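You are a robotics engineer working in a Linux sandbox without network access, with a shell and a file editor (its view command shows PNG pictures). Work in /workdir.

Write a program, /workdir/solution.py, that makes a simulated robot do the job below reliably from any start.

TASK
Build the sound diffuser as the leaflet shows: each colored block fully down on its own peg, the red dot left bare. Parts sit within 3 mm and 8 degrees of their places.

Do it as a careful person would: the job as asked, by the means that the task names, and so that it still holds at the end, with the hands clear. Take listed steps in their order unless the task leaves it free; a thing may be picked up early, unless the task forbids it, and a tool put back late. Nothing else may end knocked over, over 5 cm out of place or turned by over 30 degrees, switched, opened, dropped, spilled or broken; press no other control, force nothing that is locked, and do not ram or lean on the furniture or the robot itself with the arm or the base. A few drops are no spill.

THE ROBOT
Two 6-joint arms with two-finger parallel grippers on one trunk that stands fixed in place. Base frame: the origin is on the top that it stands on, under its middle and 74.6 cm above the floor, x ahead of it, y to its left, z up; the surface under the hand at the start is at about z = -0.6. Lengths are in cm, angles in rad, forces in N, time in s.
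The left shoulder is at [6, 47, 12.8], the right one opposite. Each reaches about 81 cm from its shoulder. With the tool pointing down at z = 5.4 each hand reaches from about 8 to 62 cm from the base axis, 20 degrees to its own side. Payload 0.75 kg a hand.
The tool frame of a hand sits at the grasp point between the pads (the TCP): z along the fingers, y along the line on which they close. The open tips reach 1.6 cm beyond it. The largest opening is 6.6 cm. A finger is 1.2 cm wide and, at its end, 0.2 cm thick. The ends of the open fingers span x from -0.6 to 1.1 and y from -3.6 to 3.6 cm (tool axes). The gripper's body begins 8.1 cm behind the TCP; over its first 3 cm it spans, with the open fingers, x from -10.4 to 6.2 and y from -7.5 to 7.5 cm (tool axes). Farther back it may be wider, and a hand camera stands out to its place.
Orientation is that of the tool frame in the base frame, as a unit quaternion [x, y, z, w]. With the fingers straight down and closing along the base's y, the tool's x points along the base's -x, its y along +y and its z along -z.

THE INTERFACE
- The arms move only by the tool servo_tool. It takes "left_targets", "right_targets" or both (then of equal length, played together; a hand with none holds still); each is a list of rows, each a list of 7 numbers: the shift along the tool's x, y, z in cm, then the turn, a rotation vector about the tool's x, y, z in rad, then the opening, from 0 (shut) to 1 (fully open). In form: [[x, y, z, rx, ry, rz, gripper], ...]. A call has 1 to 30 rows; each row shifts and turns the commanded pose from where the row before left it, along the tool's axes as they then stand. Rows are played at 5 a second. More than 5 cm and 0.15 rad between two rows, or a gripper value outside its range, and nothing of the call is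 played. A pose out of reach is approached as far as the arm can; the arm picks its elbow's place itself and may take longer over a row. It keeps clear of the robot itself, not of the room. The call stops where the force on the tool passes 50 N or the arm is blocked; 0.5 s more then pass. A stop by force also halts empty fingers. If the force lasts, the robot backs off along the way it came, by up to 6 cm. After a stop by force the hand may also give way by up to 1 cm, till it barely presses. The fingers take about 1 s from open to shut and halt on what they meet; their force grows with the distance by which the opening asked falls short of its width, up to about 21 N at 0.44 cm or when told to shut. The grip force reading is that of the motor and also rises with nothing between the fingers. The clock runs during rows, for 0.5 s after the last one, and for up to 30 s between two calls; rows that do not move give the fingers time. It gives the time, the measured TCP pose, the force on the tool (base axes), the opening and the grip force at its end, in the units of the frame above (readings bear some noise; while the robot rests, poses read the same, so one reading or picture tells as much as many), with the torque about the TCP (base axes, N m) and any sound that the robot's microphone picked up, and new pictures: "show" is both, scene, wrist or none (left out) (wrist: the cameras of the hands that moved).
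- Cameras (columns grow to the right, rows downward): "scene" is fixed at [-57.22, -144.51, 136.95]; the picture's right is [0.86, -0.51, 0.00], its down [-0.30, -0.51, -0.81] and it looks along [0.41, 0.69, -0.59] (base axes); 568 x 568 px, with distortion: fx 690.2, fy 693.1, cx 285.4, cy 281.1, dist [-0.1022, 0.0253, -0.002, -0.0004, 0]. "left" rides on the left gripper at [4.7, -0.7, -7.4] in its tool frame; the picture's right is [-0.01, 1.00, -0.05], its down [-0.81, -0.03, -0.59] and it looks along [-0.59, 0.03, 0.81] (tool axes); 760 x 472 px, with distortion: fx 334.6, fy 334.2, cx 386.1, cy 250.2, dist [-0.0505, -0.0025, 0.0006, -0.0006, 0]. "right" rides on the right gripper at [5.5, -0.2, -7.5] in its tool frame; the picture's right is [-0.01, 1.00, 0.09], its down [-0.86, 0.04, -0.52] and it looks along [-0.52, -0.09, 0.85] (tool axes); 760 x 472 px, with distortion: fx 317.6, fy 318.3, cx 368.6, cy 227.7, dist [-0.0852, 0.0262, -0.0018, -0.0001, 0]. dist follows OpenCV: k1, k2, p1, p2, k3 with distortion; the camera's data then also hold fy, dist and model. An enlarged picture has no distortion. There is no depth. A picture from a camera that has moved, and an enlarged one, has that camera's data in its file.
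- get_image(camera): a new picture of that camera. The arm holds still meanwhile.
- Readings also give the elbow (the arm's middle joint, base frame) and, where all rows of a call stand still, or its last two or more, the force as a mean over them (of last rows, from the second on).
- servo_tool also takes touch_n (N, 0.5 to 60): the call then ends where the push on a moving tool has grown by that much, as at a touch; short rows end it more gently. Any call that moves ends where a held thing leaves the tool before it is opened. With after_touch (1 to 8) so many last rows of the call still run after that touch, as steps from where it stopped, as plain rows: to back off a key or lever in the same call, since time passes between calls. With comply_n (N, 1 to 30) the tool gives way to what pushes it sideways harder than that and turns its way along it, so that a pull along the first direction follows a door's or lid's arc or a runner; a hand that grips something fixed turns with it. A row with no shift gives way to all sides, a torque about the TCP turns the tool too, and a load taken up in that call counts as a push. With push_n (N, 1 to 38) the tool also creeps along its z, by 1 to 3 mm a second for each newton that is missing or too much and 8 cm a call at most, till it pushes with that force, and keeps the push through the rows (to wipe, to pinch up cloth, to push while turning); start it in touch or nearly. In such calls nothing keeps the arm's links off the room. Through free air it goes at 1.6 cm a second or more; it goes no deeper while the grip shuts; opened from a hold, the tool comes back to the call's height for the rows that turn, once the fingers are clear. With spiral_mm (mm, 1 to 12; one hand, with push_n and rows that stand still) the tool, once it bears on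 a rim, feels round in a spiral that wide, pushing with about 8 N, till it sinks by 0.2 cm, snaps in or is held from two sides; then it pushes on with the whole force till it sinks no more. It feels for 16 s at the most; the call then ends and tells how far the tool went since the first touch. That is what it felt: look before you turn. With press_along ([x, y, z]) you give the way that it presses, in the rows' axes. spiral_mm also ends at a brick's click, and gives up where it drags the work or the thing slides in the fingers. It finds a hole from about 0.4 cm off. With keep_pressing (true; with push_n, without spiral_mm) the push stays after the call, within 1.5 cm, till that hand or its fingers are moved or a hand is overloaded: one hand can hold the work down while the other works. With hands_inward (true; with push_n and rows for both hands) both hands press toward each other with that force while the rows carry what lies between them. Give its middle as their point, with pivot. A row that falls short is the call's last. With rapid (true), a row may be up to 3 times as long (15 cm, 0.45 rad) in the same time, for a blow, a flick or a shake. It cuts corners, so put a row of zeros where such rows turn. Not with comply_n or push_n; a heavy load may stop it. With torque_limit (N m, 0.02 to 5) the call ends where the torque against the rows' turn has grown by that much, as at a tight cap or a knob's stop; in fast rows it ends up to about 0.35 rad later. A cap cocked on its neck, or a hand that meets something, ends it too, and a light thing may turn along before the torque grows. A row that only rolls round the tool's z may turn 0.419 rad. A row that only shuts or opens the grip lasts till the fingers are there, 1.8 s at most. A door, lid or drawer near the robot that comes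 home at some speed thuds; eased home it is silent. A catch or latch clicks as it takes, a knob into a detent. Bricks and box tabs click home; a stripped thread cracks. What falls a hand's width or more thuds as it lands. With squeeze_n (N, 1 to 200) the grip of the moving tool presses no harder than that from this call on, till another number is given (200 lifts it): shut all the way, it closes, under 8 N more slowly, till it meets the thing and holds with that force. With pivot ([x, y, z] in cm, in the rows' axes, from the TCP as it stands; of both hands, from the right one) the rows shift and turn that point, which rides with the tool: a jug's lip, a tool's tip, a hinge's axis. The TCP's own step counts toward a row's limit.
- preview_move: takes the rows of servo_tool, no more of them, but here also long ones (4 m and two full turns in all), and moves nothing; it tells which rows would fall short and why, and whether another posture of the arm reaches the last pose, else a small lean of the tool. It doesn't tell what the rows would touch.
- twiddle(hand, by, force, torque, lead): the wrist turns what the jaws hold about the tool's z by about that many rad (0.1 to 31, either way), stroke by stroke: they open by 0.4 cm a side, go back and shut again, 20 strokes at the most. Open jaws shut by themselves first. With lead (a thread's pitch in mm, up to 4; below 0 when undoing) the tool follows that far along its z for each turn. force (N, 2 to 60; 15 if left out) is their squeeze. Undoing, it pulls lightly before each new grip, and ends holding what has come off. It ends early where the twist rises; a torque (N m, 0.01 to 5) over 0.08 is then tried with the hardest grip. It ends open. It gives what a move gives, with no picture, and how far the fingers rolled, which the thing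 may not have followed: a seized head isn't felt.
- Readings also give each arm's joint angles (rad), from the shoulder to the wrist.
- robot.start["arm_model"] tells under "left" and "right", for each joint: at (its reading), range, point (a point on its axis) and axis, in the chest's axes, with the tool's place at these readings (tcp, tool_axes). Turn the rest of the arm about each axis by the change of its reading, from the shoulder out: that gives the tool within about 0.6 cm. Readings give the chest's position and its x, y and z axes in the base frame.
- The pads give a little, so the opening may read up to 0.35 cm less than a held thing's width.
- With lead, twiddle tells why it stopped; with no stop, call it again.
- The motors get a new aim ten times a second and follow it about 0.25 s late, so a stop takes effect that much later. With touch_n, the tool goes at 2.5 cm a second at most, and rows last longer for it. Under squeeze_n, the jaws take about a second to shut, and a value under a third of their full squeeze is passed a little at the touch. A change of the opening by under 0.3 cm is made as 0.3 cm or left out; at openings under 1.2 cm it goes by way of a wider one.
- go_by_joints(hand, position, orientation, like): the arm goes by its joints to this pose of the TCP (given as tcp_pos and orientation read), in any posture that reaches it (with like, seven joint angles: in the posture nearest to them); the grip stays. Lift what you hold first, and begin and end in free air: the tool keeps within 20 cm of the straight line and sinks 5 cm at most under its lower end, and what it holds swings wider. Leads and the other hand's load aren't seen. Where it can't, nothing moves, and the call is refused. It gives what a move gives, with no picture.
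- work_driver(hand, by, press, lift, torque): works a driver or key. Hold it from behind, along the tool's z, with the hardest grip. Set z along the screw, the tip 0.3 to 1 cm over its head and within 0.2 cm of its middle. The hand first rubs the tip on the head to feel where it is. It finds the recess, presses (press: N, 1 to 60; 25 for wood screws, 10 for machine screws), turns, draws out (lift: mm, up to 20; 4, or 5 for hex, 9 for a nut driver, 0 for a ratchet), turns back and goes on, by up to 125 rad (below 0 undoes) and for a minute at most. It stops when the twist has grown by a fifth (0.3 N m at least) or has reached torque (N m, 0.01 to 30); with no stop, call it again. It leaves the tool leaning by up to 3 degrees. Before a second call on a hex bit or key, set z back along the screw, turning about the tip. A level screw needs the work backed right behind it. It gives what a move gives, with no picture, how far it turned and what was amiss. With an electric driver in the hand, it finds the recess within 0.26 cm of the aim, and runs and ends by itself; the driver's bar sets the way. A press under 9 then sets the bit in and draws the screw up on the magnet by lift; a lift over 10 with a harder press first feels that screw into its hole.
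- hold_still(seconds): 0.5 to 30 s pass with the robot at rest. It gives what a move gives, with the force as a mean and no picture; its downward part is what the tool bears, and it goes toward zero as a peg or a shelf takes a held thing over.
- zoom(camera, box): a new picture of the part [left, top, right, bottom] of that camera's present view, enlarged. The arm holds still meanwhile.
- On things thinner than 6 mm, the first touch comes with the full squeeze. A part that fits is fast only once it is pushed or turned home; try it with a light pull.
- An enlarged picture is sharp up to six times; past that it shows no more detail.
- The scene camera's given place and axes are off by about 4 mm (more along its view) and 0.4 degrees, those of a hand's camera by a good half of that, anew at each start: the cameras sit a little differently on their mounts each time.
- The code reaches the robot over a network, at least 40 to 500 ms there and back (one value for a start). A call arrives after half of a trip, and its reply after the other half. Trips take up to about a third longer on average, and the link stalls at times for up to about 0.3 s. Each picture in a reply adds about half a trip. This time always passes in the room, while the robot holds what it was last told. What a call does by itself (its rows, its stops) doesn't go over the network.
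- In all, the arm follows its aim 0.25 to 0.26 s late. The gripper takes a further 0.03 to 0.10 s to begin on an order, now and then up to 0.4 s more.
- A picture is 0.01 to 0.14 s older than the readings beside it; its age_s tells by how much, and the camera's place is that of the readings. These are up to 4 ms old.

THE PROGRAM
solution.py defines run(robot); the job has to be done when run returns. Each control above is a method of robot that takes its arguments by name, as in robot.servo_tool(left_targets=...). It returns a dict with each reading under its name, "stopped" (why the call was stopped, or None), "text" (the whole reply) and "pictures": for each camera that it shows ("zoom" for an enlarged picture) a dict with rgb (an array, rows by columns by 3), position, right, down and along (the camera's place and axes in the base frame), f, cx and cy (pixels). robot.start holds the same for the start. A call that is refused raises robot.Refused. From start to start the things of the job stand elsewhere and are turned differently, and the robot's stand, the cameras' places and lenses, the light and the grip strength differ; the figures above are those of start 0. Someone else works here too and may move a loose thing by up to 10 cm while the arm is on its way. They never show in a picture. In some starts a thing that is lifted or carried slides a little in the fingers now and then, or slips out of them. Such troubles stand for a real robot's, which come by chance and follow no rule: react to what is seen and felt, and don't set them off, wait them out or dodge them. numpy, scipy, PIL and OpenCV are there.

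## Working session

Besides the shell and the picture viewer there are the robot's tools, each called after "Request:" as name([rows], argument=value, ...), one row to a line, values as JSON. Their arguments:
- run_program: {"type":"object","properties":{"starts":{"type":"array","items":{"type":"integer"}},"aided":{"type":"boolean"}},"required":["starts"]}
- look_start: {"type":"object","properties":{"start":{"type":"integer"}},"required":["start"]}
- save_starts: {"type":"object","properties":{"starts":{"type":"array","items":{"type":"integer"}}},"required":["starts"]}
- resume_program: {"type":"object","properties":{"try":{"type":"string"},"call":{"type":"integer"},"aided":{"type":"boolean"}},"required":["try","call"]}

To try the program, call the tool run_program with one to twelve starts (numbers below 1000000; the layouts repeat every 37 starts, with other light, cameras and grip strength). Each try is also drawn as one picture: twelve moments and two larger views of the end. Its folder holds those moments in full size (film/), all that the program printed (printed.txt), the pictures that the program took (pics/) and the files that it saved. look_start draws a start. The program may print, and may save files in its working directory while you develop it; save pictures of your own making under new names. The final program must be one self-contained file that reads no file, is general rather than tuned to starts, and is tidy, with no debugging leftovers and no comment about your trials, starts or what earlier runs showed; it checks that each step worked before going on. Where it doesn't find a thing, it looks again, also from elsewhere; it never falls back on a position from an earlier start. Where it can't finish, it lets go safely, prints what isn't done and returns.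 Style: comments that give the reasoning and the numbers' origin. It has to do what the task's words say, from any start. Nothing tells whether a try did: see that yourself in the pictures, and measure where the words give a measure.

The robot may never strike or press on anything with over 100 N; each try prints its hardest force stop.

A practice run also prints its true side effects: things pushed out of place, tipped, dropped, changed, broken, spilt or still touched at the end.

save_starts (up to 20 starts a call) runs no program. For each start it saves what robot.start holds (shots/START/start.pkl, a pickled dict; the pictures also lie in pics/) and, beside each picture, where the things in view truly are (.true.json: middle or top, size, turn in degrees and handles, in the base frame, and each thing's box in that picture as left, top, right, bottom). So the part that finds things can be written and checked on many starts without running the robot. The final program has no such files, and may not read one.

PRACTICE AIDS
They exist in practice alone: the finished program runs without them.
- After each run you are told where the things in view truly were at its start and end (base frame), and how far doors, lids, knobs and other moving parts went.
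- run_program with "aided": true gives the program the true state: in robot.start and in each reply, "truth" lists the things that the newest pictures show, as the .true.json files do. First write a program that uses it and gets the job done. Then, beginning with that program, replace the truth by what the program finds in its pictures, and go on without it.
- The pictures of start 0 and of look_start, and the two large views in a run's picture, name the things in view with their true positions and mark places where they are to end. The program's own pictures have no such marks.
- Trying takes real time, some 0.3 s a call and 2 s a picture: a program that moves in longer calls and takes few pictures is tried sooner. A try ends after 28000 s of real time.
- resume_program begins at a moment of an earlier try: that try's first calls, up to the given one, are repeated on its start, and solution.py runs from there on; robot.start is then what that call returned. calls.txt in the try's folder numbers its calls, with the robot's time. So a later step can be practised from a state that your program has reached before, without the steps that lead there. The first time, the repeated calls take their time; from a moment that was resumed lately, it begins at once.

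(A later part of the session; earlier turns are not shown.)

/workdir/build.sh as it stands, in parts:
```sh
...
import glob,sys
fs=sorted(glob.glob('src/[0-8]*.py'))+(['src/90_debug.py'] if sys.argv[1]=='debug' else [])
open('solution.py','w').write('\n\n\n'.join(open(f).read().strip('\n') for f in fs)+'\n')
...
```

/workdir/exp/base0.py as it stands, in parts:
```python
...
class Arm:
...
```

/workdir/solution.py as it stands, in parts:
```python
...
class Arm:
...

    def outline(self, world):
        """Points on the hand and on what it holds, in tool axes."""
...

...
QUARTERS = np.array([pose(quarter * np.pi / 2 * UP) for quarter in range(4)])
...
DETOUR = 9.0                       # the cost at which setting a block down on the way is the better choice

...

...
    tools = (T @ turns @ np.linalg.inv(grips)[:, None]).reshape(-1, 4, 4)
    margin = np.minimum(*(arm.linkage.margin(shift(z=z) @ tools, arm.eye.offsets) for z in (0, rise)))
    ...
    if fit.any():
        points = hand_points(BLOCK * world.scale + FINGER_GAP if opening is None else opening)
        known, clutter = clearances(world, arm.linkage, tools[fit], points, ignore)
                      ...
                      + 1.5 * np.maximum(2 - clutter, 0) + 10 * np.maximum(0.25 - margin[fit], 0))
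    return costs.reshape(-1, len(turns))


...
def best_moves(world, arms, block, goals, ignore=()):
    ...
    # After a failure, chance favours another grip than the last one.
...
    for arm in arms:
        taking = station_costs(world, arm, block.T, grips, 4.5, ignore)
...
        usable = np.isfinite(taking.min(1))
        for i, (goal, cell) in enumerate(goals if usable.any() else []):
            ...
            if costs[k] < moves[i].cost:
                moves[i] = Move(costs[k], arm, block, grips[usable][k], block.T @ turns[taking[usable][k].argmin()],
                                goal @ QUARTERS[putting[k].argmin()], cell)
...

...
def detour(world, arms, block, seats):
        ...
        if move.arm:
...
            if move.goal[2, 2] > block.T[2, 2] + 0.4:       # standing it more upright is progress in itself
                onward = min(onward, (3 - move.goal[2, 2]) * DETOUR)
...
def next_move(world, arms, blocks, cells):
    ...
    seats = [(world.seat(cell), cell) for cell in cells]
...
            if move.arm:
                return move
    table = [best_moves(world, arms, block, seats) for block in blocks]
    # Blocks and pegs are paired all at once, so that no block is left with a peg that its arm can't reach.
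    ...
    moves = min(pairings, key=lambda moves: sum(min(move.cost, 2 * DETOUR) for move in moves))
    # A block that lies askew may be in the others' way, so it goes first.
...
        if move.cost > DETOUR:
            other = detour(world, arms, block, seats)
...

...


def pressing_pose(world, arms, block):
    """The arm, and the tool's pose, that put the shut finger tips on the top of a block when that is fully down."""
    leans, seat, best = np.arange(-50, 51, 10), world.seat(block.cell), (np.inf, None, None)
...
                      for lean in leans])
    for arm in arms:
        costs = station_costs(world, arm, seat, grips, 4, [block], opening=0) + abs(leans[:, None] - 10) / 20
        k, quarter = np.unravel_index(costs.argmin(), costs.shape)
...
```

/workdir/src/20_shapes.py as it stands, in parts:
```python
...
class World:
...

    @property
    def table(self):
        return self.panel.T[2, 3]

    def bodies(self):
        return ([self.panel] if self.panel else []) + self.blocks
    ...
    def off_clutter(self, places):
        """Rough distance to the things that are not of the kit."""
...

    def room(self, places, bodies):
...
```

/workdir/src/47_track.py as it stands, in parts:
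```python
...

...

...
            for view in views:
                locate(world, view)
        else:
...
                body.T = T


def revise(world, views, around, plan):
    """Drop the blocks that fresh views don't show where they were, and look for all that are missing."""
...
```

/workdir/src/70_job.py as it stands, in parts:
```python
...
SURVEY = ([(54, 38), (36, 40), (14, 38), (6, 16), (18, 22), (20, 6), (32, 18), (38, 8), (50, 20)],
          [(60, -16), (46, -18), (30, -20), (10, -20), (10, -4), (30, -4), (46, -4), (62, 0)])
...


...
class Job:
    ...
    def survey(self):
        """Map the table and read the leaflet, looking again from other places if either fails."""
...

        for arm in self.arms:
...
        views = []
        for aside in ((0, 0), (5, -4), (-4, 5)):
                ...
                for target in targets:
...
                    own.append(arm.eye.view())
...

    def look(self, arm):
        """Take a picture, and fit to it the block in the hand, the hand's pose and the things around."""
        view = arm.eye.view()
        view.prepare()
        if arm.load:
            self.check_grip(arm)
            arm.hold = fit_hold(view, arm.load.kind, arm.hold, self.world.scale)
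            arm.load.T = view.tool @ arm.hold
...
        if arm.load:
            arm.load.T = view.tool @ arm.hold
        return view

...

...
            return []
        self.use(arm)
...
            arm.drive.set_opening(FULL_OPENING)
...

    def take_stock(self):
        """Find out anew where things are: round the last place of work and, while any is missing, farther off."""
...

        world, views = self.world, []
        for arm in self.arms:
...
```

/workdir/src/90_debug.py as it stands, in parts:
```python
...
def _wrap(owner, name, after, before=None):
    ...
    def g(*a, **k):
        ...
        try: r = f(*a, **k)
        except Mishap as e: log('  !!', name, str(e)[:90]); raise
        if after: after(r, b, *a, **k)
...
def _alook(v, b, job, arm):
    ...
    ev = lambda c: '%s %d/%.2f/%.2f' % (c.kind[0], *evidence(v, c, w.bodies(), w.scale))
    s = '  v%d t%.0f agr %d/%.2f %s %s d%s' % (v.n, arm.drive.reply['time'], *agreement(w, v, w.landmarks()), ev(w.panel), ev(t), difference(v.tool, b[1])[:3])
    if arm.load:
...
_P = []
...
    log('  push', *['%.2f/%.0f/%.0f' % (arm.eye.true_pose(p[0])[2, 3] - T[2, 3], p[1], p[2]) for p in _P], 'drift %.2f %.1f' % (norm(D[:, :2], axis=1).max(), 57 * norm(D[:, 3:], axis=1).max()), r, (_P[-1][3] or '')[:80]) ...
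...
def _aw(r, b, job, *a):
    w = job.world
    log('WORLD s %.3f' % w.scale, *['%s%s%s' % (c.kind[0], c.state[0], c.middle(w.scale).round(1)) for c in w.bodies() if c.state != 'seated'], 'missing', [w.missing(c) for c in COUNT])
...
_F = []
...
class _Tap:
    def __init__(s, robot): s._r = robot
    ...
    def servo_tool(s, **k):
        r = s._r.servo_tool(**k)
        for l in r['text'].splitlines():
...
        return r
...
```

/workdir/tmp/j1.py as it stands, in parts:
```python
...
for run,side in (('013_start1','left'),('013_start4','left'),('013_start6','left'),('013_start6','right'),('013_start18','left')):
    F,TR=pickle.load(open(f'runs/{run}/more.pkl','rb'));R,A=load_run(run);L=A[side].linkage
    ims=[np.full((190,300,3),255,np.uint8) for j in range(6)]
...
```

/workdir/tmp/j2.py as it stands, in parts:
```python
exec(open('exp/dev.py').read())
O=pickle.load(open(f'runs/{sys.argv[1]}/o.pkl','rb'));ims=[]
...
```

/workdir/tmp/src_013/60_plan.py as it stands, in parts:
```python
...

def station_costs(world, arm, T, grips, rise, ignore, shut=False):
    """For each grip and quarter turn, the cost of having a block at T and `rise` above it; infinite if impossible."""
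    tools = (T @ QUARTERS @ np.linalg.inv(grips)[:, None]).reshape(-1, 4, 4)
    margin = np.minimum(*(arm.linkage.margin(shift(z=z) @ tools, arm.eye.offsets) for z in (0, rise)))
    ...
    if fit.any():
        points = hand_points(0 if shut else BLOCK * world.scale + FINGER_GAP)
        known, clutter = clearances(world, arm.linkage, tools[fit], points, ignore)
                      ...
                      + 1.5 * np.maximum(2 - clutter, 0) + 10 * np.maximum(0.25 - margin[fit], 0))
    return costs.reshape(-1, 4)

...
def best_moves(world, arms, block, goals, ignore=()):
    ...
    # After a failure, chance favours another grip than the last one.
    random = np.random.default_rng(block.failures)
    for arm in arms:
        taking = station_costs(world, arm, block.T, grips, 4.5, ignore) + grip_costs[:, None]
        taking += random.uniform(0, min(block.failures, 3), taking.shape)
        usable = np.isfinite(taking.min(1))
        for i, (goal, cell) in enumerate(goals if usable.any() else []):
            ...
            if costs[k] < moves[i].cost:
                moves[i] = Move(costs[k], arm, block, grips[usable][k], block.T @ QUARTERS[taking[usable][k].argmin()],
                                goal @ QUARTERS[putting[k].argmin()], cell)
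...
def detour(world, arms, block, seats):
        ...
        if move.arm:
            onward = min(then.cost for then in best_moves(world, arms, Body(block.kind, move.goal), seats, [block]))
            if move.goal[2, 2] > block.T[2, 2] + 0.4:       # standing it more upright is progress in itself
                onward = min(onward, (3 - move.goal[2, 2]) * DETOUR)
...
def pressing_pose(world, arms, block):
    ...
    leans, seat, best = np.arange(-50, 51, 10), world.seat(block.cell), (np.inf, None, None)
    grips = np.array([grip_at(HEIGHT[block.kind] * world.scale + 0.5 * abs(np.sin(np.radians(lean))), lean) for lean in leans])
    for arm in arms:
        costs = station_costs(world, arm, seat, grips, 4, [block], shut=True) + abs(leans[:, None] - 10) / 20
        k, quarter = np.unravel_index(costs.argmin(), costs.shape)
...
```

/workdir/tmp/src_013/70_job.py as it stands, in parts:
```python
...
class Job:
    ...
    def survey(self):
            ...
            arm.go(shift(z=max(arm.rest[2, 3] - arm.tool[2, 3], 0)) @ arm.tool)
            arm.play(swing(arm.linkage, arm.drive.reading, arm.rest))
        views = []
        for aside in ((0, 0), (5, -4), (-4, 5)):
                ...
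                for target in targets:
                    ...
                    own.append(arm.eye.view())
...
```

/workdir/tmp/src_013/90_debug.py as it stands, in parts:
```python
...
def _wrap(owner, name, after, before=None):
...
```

```bash
cd /workdir && grep -c "def find_hole" src/47_track.py && grep -c "def off_clutter" src/20_shapes.py && python3 - <<'P'
exec(open('tmp/sub.py').read())
sub(20,'''        return ndimage.map_coordinates(self.clutter, np.moveaxis(places - CLUTTER_ORIGIN, -1, 0), order=1, cval=8) - 0.5
''','''        cells = np.maximum(places - CLUTTER_ORIGIN, (-np.inf, -np.inf, 0))
        return ndimage.map_coordinates(self.clutter, np.moveaxis(cells, -1, 0), order=1, cval=8) - 0.5
''')
sub(60,'''DETOUR = 9.0''','''TWISTS = np.array([pose(turn * np.pi / 12 * UP) for turn in range(24) if turn % 6])
DETOUR = 9.0''')
sub(60,'''def station_costs(world, arm, T, grips, rise, ignore, shut=False):
    """For each grip and quarter turn, the cost of having a block at T and `rise` above it; infinite if impossible."""
    tools = (T @ QUARTERS @''','''def station_costs(world, arm, T, grips, rise, ignore, turns=QUARTERS, opening=None):
    """For each grip and turn, the cost of having a block at T and `rise` above it; infinite if impossible."""
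    tools = (T @ turns @''')
sub(60,'hand_points(0 if shut else BLOCK * world.scale + FINGER_GAP)','hand_points(BLOCK * world.scale + FINGER_GAP if opening is None else opening)')
sub(60,'costs.reshape(-1, 4)','costs.reshape(-1, len(turns))')
sub(60,'''    random = np.random.default_rng(block.failures)
    for arm in arms:
        taking = station_costs(world, arm, block.T, grips, 4.5, ignore) + grip_costs[:, None]
        taking += random.uniform(0, min(block.failures, 3), taking.shape)
''','''    random, turns = np.random.default_rng(world.setbacks), np.vstack([QUARTERS, TWISTS])
    for arm in arms:
        taking = station_costs(world, arm, block.T, grips, 4.5, ignore)
        if block.state == "askew":     # jaws that can't get square to its sides will twist it straight as they shut
            twisted = station_costs(world, arm, block.T, grips, 4.5, ignore, TWISTS, FULL_OPENING)
            taking = np.hstack([taking, twisted + [1 + 12 * wrap(yaw_of(turn), np.pi / 2) ** 2 for turn in TWISTS]])
            taking += 12 * (block.T @ turns)[:, 2, 1] ** 2       # level jaws come down past it most easily
        taking += grip_costs[:, None] + random.uniform(0, np.clip(world.setbacks - 1, 0, 3), taking.shape)
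''')
sub(60,'block.T @ QUARTERS[taking','block.T @ turns[taking')
sub(60,'''            onward = min(then.cost for then in best_moves(world, arms, Body(block.kind, move.goal), seats, [block]))
''','''            upright = [(pose(at=move.goal[:3, 3] * (1, 1, 0) + world.table * UP), None)] if move.goal[2, 2] < 0.5 else []
            onward = min(then.cost + (0 if then.cell else 2.5 * DETOUR)
                         for then in best_moves(world, arms, Body(block.kind, move.goal), seats + upright, [block]))
''')
sub(60,'''    table = [best_moves''','''    for stray in world.in_state("askew"):         # a block of a later colour that has fallen onto the panel
        if stray not in blocks and box_distance(stray.middle(world.scale) * (1, 1, 0), *world.panel.box(world.scale)) < 2:
            move = detour(world, arms, stray, seats)
            if move.arm:
                return move
    table = [best_moves''')
sub(60,'''    # A block that lies askew may be in the others' way, so it goes first.
    ranked = sorted(zip(blocks, moves), key=lambda pair: (pair[0].failures // 3, pair[0].state != "askew", pair[1].cost))
    for block, move in ranked:''','''    # A block that lies askew may be in the others' way, so it goes first.
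    for block, move in sorted(zip(blocks, moves), key=lambda pair: (pair[0].state != "askew", pair[1].cost)):''')
sub(60,'''    grips = np.array([grip_at(HEIGHT[block.kind] * world.scale + 0.5 * abs(np.sin(np.radians(lean))), lean) for lean in leans])
''','''    # Shut, the tips reach a millimetre farther; leaning, they touch with a corner.
    grips = np.array([grip_at(HEIGHT[block.kind] * world.scale + 0.1 + 0.5 * abs(np.sin(np.radians(lean))), lean)
                      for lean in leans])
''')
sub(60,'shut=True','opening=0')
s=open('src/70_job.py').read()
a=s.index('    def look(self')
s=s[:a]+'''    def look(self, arm):
        """Take a picture, and fit to it the block in the hand, the hand's pose and the things around."""
        view = arm.eye.view()
        view.prepare()
        if arm.load:
            self.check_grip(arm)
            arm.hold = fit_hold(view, arm.load.kind, arm.hold, self.world.scale)
            arm.load.T = view.tool @ arm.hold
        locate(self.world, view, ((1.2, 0), (1.2, 2), (2, 0)))
        if arm.load:
            arm.load.T = view.tool @ arm.hold
        return view

    def confirm(self, view, bodies):
        """Things that are where they should be show over 75 % of their edges; moved ones show under half."""
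        count, share = agreement(self.world, view, bodies)
        if count >= 20 and share < 0.55:
            raise Mishap(f"the {bodies[0].kind} part is not where it was")

    def look_at(self, target, merit):
        """Look from the best camera place by merit(places). A hand that holds a block does the looking itself."""
        arms = [arm for arm in self.arms if arm.load] or self.arms
        _, T, arm = max(((*arm.vantage(self.world, target, merit), arm) for arm in arms),
                        key=lambda option: option[0] - 0.2 * option[2].resting)
        if T is None:
            return []
        self.use(arm)
        arm.travel(self.world, T)
        if not arm.load:
            arm.drive.set_opening(FULL_OPENING)
        return [self.look(arm)]

    def take_stock(self):
        """Find out anew where things are: round the last place of work and, while any is missing, farther off."""
        def novelty(cameras):
            apart = [norm(cameras - view.camera[:3, 3], axis=1) for view in views[-5:]]
            return np.min([np.full(len(cameras), 25)] + apart, axis=0) / 25 + unit(cameras - target)[:, 2]

        world, views = self.world, []
        for arm in self.arms:
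            self.has_lost_block(arm)
        farther = sorted(SEARCH, key=lambda place: norm(place - self.focus[:2]))
        for place in [self.focus, self.focus, world.panel.T[:3, 3]] + farther:
            target, earlier = np.r_[place[:2], world.table + 3], len(views)
            for _ in range(3):
                views += self.look_at(target, novelty)
            if len(views) > earlier:
                check_panel(world, views[earlier:])
                revise(world, views[-6:], target, self.plan)
                if not any(world.missing(colour) for colour in COUNT):
                    break
        for block in world.in_state("askew"):
            for _ in range(3):
                if not block.hole_known:
                    target = block.middle(world.scale)
                    views += self.look_at(target, lambda cameras: 4 * end_in_sight(world, block, cameras) + novelty(cameras))
                    find_hole(world, views[-6:], block)

    # ---- handling

    def use(self, arm):
        """The arms work in turn: the other one gets out of the way."""
        for other in self.arms:
            if other is not arm and not other.resting:
                other.travel(self.world, other.rest)

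    def has_lost_block(self, arm):
        """The jaws shut further once a block has slipped out. Where it went, only pictures can tell."""
        width = BLOCK * self.world.scale
        lost = arm.load is not None and abs(arm.drive.width - width) > 0.7
        if lost:
            self.world.blocks.remove(arm.load)
            self.focus, arm.load = arm.tool[:3, 3], None
            arm.drive.set_opening(max(arm.drive.width, width) + FINGER_GAP)
        return lost

    def check_grip(self, arm):
        if self.has_lost_block(arm):
            raise Mishap("the block is not in the fingers")

    def take(self, move):
        arm, block, world = move.arm, move.block, self.world
        turn, self.focus = inverse(block.T) @ move.start, block.middle(world.scale)
        # The hand comes down in the plane of its jaws.
        way = unit(UP - move.start[2, 1] * move.start[:3, 1])

        def grasp(rise=0.0):
            return shift(*rise * way) @ block.T @ turn @ inverse(move.hold)

        self.use(arm)
        # Things may have been moved: look from above the tallest of them, and again from just over the block.
        arm.travel(world, arm.above(grasp(3.5), max(grasp(7)[2, 3], world.table + 15)))
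        arm.drive.set_opening(BLOCK * world.scale * abs(turn[0, :2]).sum() + FINGER_GAP)
        self.confirm(self.look(arm), [block])
        arm.settle(grasp(3.5), 0.4)
        self.confirm(self.look(arm), [block])
        arm.settle(grasp(3.5), 0.2)
        arm.settle(grasp(), 0.2)
        arm.drive.set_opening(0)
        arm.load, arm.hold, block.state = block, in_jaws(inverse(arm.tool) @ block.T @ turn), "held"
        self.check_grip(arm)
        arm.go(shift(*1.5 * way) @ arm.tool)
        self.look(arm)

    def let_go(self, arm, T, cell=None):
        block, arm.load = arm.load, None
        block.T, block.cell, block.state = T, cell, "proud" if cell else "loose" if T[2, 2] > 0.95 else "askew"
        arm.drive.set_opening(BLOCK * self.world.scale + FINGER_GAP)
        arm.go(shift(z=3.5) @ arm.tool)

    def set_down(self, move):
        """Put the held block on the table."""
        arm, self.focus = move.arm, move.goal[:3, 3]
        arm.travel(self.world, shift(z=2.5) @ move.goal @ inverse(arm.hold))
        # The last aim lies a little too low, so that the block surely bears on the table when it is let go.
        for rise in (0.8, -0.25):
            self.look(arm)
            if has_slid(move):
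                return
            arm.go(shift(z=rise) @ move.goal @ inverse(arm.hold), speed=3.0)
        self.let_go(arm, move.goal)

    def offset(self, move):
        """How the held block lies against its seat, from a new picture."""
        world = self.world
        self.confirm(self.look(move.arm), [world.panel] + world.in_state("seated"))
        return difference(move.block.T, world.seat(move.cell, move.goal))

    def line_up(self, move, rise):
        """Bring the held block to that height over its seat, by pictures that show both. False if it has slid."""
        arm, world = move.arm, self.world
        for _ in range(5):
            arm.settle(shift(z=rise) @ world.seat(move.cell, move.goal) @ inverse(arm.hold), 0.08, speed=5.0)
            off = self.offset(move) - np.r_[rise * UP, 0, 0, 0]
            if has_slid(move):
                return False
            # The peg's chamfer takes up about 2.5 mm; half of that is left for the way down.
            if norm(off[:2]) < 0.13 and abs(off[2]) < 0.35 and norm(off[3:]) < 0.025:
                break
        if norm(off[:2]) > 0.25 or norm(off[3:]) > 0.05:
            raise Mishap("the block could not be lined up")
        return True

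    def insert(self, move):
        """Push the held block home on its peg."""
        arm, world, self.focus = move.arm, self.world, move.goal[:3, 3]
        entry, peg = entry_height(world, move.cell), PEG_HEIGHT * world.scale

        def tool_at(rise):
            return shift(z=rise) @ world.seat(move.cell, move.goal) @ inverse(arm.hold)

        arm.travel(world, tool_at(entry + 1))
        self.offset(move)
        if has_slid(move) or (entry > peg + 1 and not self.line_up(move, entry)):
            return
        # The gap to its neighbours is 3 mm; the arm's drift is corrected above each one's top.
        for rise in np.arange(entry, peg + 2, -2.5 * world.scale)[1:]:
            arm.settle(tool_at(rise), 0.12, speed=5.0)
        for _ in range(3):
            if not self.line_up(move, peg + 0.6):
                return
            arm.go(tool_at(peg - 0.45), speed=2.5)
            off = self.offset(move)
            # Once the peg is in the hole there is no way back: the panel would come up with the block.
            if off[2] < peg - 0.25 or (norm(off[:2]) < 0.25 and norm(off[3:]) < 0.06):
                break
        else:
            raise Mishap("the hole has missed the peg")
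        felt_home = arm.push_down(tool_at(0), 14, 27)
        self.let_go(arm, world.seat(move.cell, move.goal), move.cell)
        self.check_seat(arm, move.block, felt_home)

    def press(self, block):
        """Press on the top of a block that the grip alone did not get home. A push fit takes 28 N at most."""
        world, self.focus = self.world, block.T[:3, 3]
        block.presses += 1
        arm, T = pressing_pose(world, self.arms, block)
        if not arm:
            raise Mishap(f"no hand can get at the {block.kind} block to press it down")
        top = HEIGHT[block.kind] * world.scale * UP
        touching = shift(*apply(block.T, top) - apply(world.seat(block.cell), top)) @ T
        self.use(arm)
        arm.drive.set_opening(0)
        arm.travel(world, shift(z=2) @ touching)
        arm.settle(shift(z=0.4) @ touching, 0.25, speed=3.0)
        felt_home = arm.push_down(T, 27, 33)
        arm.go(shift(z=max(2, entry_height(world, block.cell) - top[2])) @ arm.tool)
        arm.drive.set_opening(FULL_OPENING)
        self.check_seat(arm, block, felt_home)

    def check_seat(self, arm, block, felt_home):
        """Measure how a block sits on its peg, and count it as seated if it is fully down and upright."""
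        world = self.world
        if not fit_on_peg(world, [self.look(arm)], block):
            world.blocks.remove(block)
            raise Mishap("the block has not stayed on its peg")
        off = difference(block.T, world.seat(block.cell, block.T))
        # The picture gives the height to about 1 mm. It gets more leeway where the hand has felt a firm stop.
        if off[2] < 0.12 + 0.13 * felt_home + 0.08 * block.presses and norm(off[3:5]) < 0.06 + 0.02 * block.presses:
            block.T, block.state, world.setbacks = world.seat(block.cell, block.T), "seated", 0
        elif block.presses > 1 and off[2] > 0.8 * PEG_HEIGHT:
            block.state, block.cell, block.presses, block.hole_known = "askew", None, 0, False
            raise Mishap("the block does not go onto its peg")
        else:
            place_block(world, block, self.plan)

    # ---- the whole

    def open_cells(self, colour):
        filled = [block.cell for block in self.world.in_state("seated")]
        return [cell for cell in PEG_CELLS if self.plan[cell] == colour and cell not in filled]

    def unfinished(self):
        """The colours that still have a peg to be filled, in the leaflet's order."""
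        return [colour for colour in HEIGHT if self.open_cells(colour)]

    def step(self):
        """Do the next thing: bring on the block in the hand, press one that stands proud, or fetch another."""
        world, colour = self.world, self.unfinished()[0]
        holder = next((arm for arm in self.arms if arm.load), None)
        blocks = [block for block in world.in_state("loose", "askew") if block.kind == colour]
        if holder:
            move = onward_move(world, holder, self.open_cells(colour) if holder.load.kind == colour else [])
        elif world.in_state("proud"):
            return self.press(world.in_state("proud")[0])
        elif blocks:
            move = next_move(world, self.arms, blocks, self.open_cells(colour))
        else:
            raise Mishap(f"a {colour} block is missing")
        if not move.arm:
            raise Mishap(f"there is no way to get a {colour} block to its peg")
        if not holder:
            self.take(move)
        if not has_slid(move):
            (self.insert if move.cell else self.set_down)(move)

    def build(self):
        self.survey()
        world, self.focus = self.world, self.world.panel.T[:3, 3]
        in_doubt = any(world.missing(colour) for colour in COUNT)
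        for _ in range(8 * len(PEG_CELLS)):
            try:
                if in_doubt or not self.unfinished():      # the finished work, too, is looked over once more
                    self.take_stock()
                if not self.unfinished():
                    return
                in_doubt = False
                self.step()
            except Mishap as mishap:
                in_doubt, world.setbacks = True, world.setbacks + 1
                if world.setbacks > 8:
                    raise GiveUp(mishap) from None
                print("Looking again:", mishap)
        raise GiveUp("too many steps were needed")

    def withdraw(self):
        """Put down what is still held, and take both hands away."""
        for arm in self.arms:
            for _ in range(4):
                try:
                    if arm.load and not self.has_lost_block(arm):
                        move = onward_move(self.world, arm, [])
                        if move.arm:
                            self.set_down(move)
                    elif not arm.resting:
                        arm.travel(self.world, arm.rest)
                except Mishap as mishap:
                    print("While withdrawing:", mishap)


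def run(robot):
    job = Job(robot)
    try:
        job.build()
        print("The diffuser is built.")
    except (GiveUp, robot.Refused) as reason:
        print("Not finished:", reason)
        for colour in job.unfinished() if job.world else COUNT:
            print(f"Not every {colour} block is down on its peg.")
    if job.world:
        job.withdraw()
'''
open('src/70_job.py','w').write(s)
sub(70,'''(62, 0)])
''','''(62, 0)])
SEARCH = list(itertools.product((16, 46), (-20, 8, 36)))     # where to look for a block that has gone missing
''')
sub(70,'''        for arm in self.arms:
            arm.go(shift(z=max(arm.rest[2, 3] - arm.tool[2, 3], 0)) @ arm.tool)
            arm.play(swing(arm.linkage, arm.drive.reading, arm.rest))
''','''        def swing_to(T):
            stopped = arm.drive.follow(swing(arm.linkage, arm.drive.reading, T))
            if stopped:           # a picture from where the hand has got to serves as well
                print("While looking round:", stopped)

        for arm in self.arms:
            swing_to(shift(z=max(arm.rest[2, 3] - arm.tool[2, 3], 0)) @ arm.tool)
            swing_to(arm.rest)
''')
sub(70,'arm.play(swing(arm.linkage, arm.drive.reading, arm.viewpoint(np.add(target, aside))))','swing_to(arm.viewpoint(np.add(target, aside)))')
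sub(70,'''                arm.play(swing(arm.linkage, arm.drive.reading, arm.rest))
''','''                swing_to(arm.rest)
''')
sub(55,'''    def outline(self''','''    @property
    def resting(self):
        return norm(difference(self.rest, self.tool)[:3]) < 5

    def outline(self''')
sub(60,'''def pressing_pose(''','''def has_slid(move):
    """Whether the block has shifted so far in the fingers that the rest of the move has to be planned anew."""
    planned, now = inverse(move.hold), inverse(move.arm.hold)
    return norm(apply(now, PADS) - apply(planned, PADS)) > 0.7 or norm(difference(now, planned)[3:]) > 0.1


def pressing_pose(''')
sub(47,'''def revise(''','''def check_panel(world, views):
    """Follow the panel if it has been moved, which someone may do by up to 10 cm."""
    def share():
        return edges_found(views, [world.panel] + world.in_state("seated"), world.bodies(), world.scale)

    places, (count, before) = [body.T for body in world.bodies()], share()
    if count > 60 and before < 0.75:
        refind_panel(world, views, 12)
        if share()[1] > max(before + 0.1, 0.45):
            for view in views:
                locate(world, view)
        else:
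            for body, T in zip(world.bodies(), places):
                body.T = T


def revise(''')
# debug layer
s=open('src/90_debug.py').read()
a,b=s.index('_P = []'),s.index('def _aw(')
s=s[:a]+'''_P = []
_wrap(Drive, 'bear_down', lambda r, b, d, aim, f: _P.append((d.reading, d.pressing(), d.upthrust, r, aim)))
def _apush(r, b, arm, T, *a):
    D = np.array([difference(p[0], p[4]) for p in _P])
    log('  push', *['%.2f/%.0f/%.0f' % (arm.eye.true_pose(p[0])[2, 3] - T[2, 3], p[1], p[2]) for p in _P], 'drift %.2f %.1f' % (norm(D[:, :2], axis=1).max(), 57 * norm(D[:, 3:], axis=1).max()), r, (_P[-1][3] or '')[:80]); _P.clear()
_wrap(Arm, 'push_down', _apush)
_wrap(Job, 'press', None, lambda job, b: log('PRESS', b.kind, b.cell))
_sp = fit_on_peg
def fit_on_peg(w, v, b):
    r = _sp(w, v, b); log('  onpeg', r, ' '.join(str(difference(b.T, w.seat(b.cell, b.T)) * _K).split())); return r
_fh = find_hole
def find_hole(w, v, b):
    _fh(w, v, b); log('  found', b.kind, b.middle(w.scale).round(1), 'axis', b.T[:3, 2], 'known', b.hole_known, 'edges %d/%.2f' % edges_found(v, [b], w.bodies(), w.scale), [x.n for x in v])
'''+s[b:]
a,b=s.index('_F = []'),s.index('_TRUTH = {}')
s=s[:a]+'''_F = []
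def _afollow(r, b, d, path):
    miss = difference(d.reading, path[-1]); _F.append((d.side, b, path[-1], d.reading, d.band, d._strain(), len(path), d.upthrust, d.grip, r))
    if r or norm(miss[:3]) > 1.5: log('  miss', miss * _K, 'way', difference(path[-1], b)[:3], (r or '')[:90])
_wrap(Drive, 'follow', _afollow, lambda d, path: d.reading)
_DROP, _RND, _play, _ND = 0.0, np.random.default_rng(), Arm.play, [0]
def _dplay(arm, rows):
    if arm.load and len(rows) > 12 and _RND.random() < _DROP and not _ND[0]:
        _ND[0] = 3; _play(arm, rows[:int(len(rows) * _RND.uniform(0.2, 1))]); arm.drive.set_opening(6.6); log('TESTDROP', arm.load.kind, arm.tool[:3, 3])
        raise Mishap('test drop')
    if arm.load and len(rows) > 12: _ND[0] = max(_ND[0] - 1, 0)
    _play(arm, rows)
Arm.play = _dplay
'''+s[b:]
s=s.replace("*agreement(w, v)","*agreement(w, v, w.landmarks())").replace("log('  !!', name, e)","log('  !!', name, str(e)[:90])")
s=s.replace("""        for l in r['text'].splitlines():
            if any(w in l.lower() for w in ('sound', 'thud', 'heard', 'short', 'left the')): log('  >>', l[:200])""","""        for l in r['text'].splitlines():
            if not l.startswith(('left_', 'right_', 'time', 'chest', 'stopped')) and l[:25] not in _SEEN: _SEEN.add(l[:25]); log('  >>', l[:200])""").replace("_TRUTH = {}","_TRUTH = {}; _SEEN = set()")
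open('src/90_debug.py','w').write(s)
P
./build.sh debug && python3 -m pyflakes solution.py 2>&1 | head; cat > tmp/t5.py <<'P'
exec(open('exp/dev.py').read())
import re
K=np.r_[1,1,1,57.3,57.3,57.3]
for run in sys.argv[1:]:
    L=open(f'runs/{run}/trace.txt').read().splitlines();F,TR=pickle.load(open(f'runs/{run}/more.pkl','rb'))
    for i,l in enumerate(L):
        if l.startswith('MOVE'): m=re.search(r'(cream|orange|teal|brown).*-> \((\d), (\d)',l)
        if l.startswith('  proud'):
            n=int(L[i-1].split()[0][1:]);w,v=load_view(run,n,'before');cell=(int(m[2]),int(m[3]));b=Body(m[1],w.seat(cell),'proud');b.cell=cell;w.blocks.append(b)
            t=time.time();locate(w,v,((1.2,0),(1.2,2),(2,0)));r=fit_on_peg(w,[v],b)
            tr=min([x for x in TR[n] if m[1] in x['name']],key=lambda x:norm(x['centre']-b.middle(w.scale)));p=[x for x in TR[n] if 'panel' in x['name']][0]
            print(run,n,m[1][0],l.split()[1],r,difference(b.T,w.seat(cell,b.T))*K,'%.2f'%edges_found([v],[b],w.bodies(),w.scale)[1],'true %.1f'%(tr['centre'][2]-p['centre'][2]-(0.45+HEIGHT[m[1]]/2)*w.scale),tr['tilt'],'%.1fs'%(time.time()-t))
P
tmp/par.sh tmp/t5.py "013_start1" "013_start4 013_start6 013_start18"
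```

```text
1
1
2245 solution.py
python3.13: No module named pyflakes
013_start1 22 c 0.04 True [-0.02 -0.04  0.03 -0.37  0.23  0.13] 0.95 true -0.1 0 0.1s
013_start1 29 c 0.01 True [ 0.02  0.01 -0.01  0.08 -0.11 -0.15] 1.00 true -0.1 0 0.1s
013_start1 37 c 0.06 True [-0.02  0.05  0.05  0.22  0.31 -0.05] 0.90 true -0.1 0 0.1s
013_start1 43 c 0.03 True [-0.01  0.05  0.02  0.04  0.1  -0.7 ] 0.92 true -0.1 0 0.1s
013_start1 50 o 0.04 True [-0.01  0.03  0.03 -0.09 -0.91 -0.07] 1.00 true -0.0 1 0.1s
013_start1 57 o -0.01 True [-0.01 -0.02 -0.01  0.23  0.05 -0.01] 0.99 true -0.0 0 0.1s
013_start1 66 o 0.11 True [ 0.01  0.06  0.1  -0.22 -2.92 -0.34] 0.98 true 0.1 3 0.3s
013_start1 79 o 0.13 True [-0.13  0.18  0.15  6.24  1.03  0.17] 1.00 true 0.1 5 0.3s
013_start1 80 o -0.03 True [ 0.05 -0.03 -0.04  0.17 -0.24 -0.  ] 1.00 true -0.0 0 0.1s
013_start1 87 t 0.11 True [ 0.06  0.08  0.11  0.54 -0.18 -0.08] 0.97 true 0.0 0 0.1s
013_start1 94 t 0.05 True [ 0.06 -0.01  0.05 -0.07 -0.26 -0.4 ] 0.98 true 0.0 0 0.1s
013_start1 101 t 0.05 True [-0.03  0.05  0.05  0.05 -0.04  0.34] 0.96 true 0.0 1 0.1s
013_start1 108 t 0.05 True [-0.01  0.06  0.04 -0.25 -0.03 -0.36] 1.00 true 0.0 1 0.1s
013_start1 120 b 0.17 True [ 0.08  0.04  0.13  0.18 -1.25 -0.21] 0.91 true 0.0 2 0.1s
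013_start1 121 b 0.15 True [ 0.05 -0.02  0.16 -0.2  -0.4  -0.29] 0.96 true 0.0 1 0.1s
013_start1 122 b 0.0 True [ 0.05 -0.04 -0.07 -0.08 -0.31 -0.32] 0.96 true -0.1 0 0.1s
013_start1 130 b 0.12 True [ 0.08  0.18  0.12  3.73 -0.6  -0.2 ] 1.00 true 0.0 3 0.3s
013_start4 47 c None True [-0.03 -0.15  0.27  5.86  1.36  0.22] 0.93 true 0.4 11 0.2s
013_start4 74 c 0.01 True [-0.05  0.02  0.    0.    0.12 -0.11] 0.99 true -0.0 0 0.1s
013_start4 80 c -0.01 True [-0.03  0.02 -0.01  0.16  0.46 -0.14] 1.00 true -0.0 1 0.1s
013_start6 23 c -0.0 True [-0.02 -0.05 -0.01 -0.35 -0.05 -0.03] 0.89 true 0.0 0 0.1s
013_start6 30 c 0.04 True [-0.01 -0.05  0.03  0.16  0.12  0.55] 0.99 true 0.0 0 0.1s
013_start6 37 c -0.01 True [-0.04 -0.02 -0.02  0.16 -0.19  0.58] 1.00 true 0.0 0 0.1s
013_start6 46 c 0.04 True [-0.01  0.04  0.04  0.05 -1.31 -0.02] 0.82 true 0.0 0 0.3s
013_start6 53 o 0.09 True [-0.01  0.02  0.06 -1.5  -0.25 -0.14] 0.99 true 0.1 1 0.3s
013_start6 60 o -0.0 True [-0.   -0.05 -0.01 -0.13 -0.61 -0.13] 0.86 true 0.1 1 0.1s
013_start6 69 o 0.16 True [ 0.3  -0.33  0.76 -5.08 -4.3   0.56] 0.77 true 0.1 2 0.3s
013_start6 70 o 0.18 True [-0.04 -0.32  0.79 -4.66 -1.3   0.06] 0.78 true 0.1 2 0.3s
013_start6 71 o 0.11 True [-0.11 -0.34  1.08 -6.68 -0.71  0.13] 0.82 true 0.1 2 0.3s
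013_start6 80 o 0.62 True [-0.03  0.23  0.04 -0.21  0.1   0.23] 1.00 true 0.1 2 0.3s
013_start6 81 o 0.0 True [ 0.01  0.04 -0.    0.02 -0.01  0.06] 1.00 true 0.1 0 0.1s
013_start6 89 t 0.02 True [-0.09 -0.07  0.01 -0.22  0.99 -0.28] 0.86 true 0.0 0 0.1s
013_start6 96 t 0.08 True [-0.04 -0.01  0.07  0.14 -1.19 -0.16] 0.98 true 0.1 2 0.1s
013_start18 23 c 0.49 True [-0.    0.05  0.28  7.56 -1.6   0.22] 0.95 true 0.3 8 0.2s
013_start18 24 c 0.06 True [-0.02 -0.04  0.05  0.46 -0.16  0.41] 1.00 true -0.0 0 0.1s
013_start18 31 c 0.09 True [-0.01  0.01  0.07 -0.06 -0.17 -0.36] 0.90 true -0.0 0 0.1s
013_start18 38 c None True [-0.    0.08  0.48 12.24 -1.43 -0.33] 0.99 true 0.4 12 0.2s
```

```bash
cd /workdir && ls && wc -l src/*.py && cat build.sh
```

```text
build.sh
exp
pics
runs
shots
solution.py
src
start0
tmp
     9 src/00_head.py
    53 src/10_geometry.py
   181 src/20_shapes.py
   277 src/30_view.py
   159 src/35_fit.py
   181 src/40_find.py
   176 src/45_survey.py
   184 src/47_track.py
   206 src/50_arm.py
   192 src/55_room.py
   178 src/60_plan.py
   333 src/70_job.py
    93 src/90_debug.py
  2222 total
#!/bin/bash
# build.sh [debug]
cd /workdir; python3 - "$1" <<'P'
import glob,sys
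fs=sorted(glob.glob('src/[0-8]*.py'))+(['src/90_debug.py'] if sys.argv[1]=='debug' else [])
open('solution.py','w').write('\n\n\n'.join(open(f).read().strip('\n') for f in fs)+'\n')
P
python3 -c "compile(open('/workdir/solution.py').read(),'s','exec')" && wc -l solution.py
```

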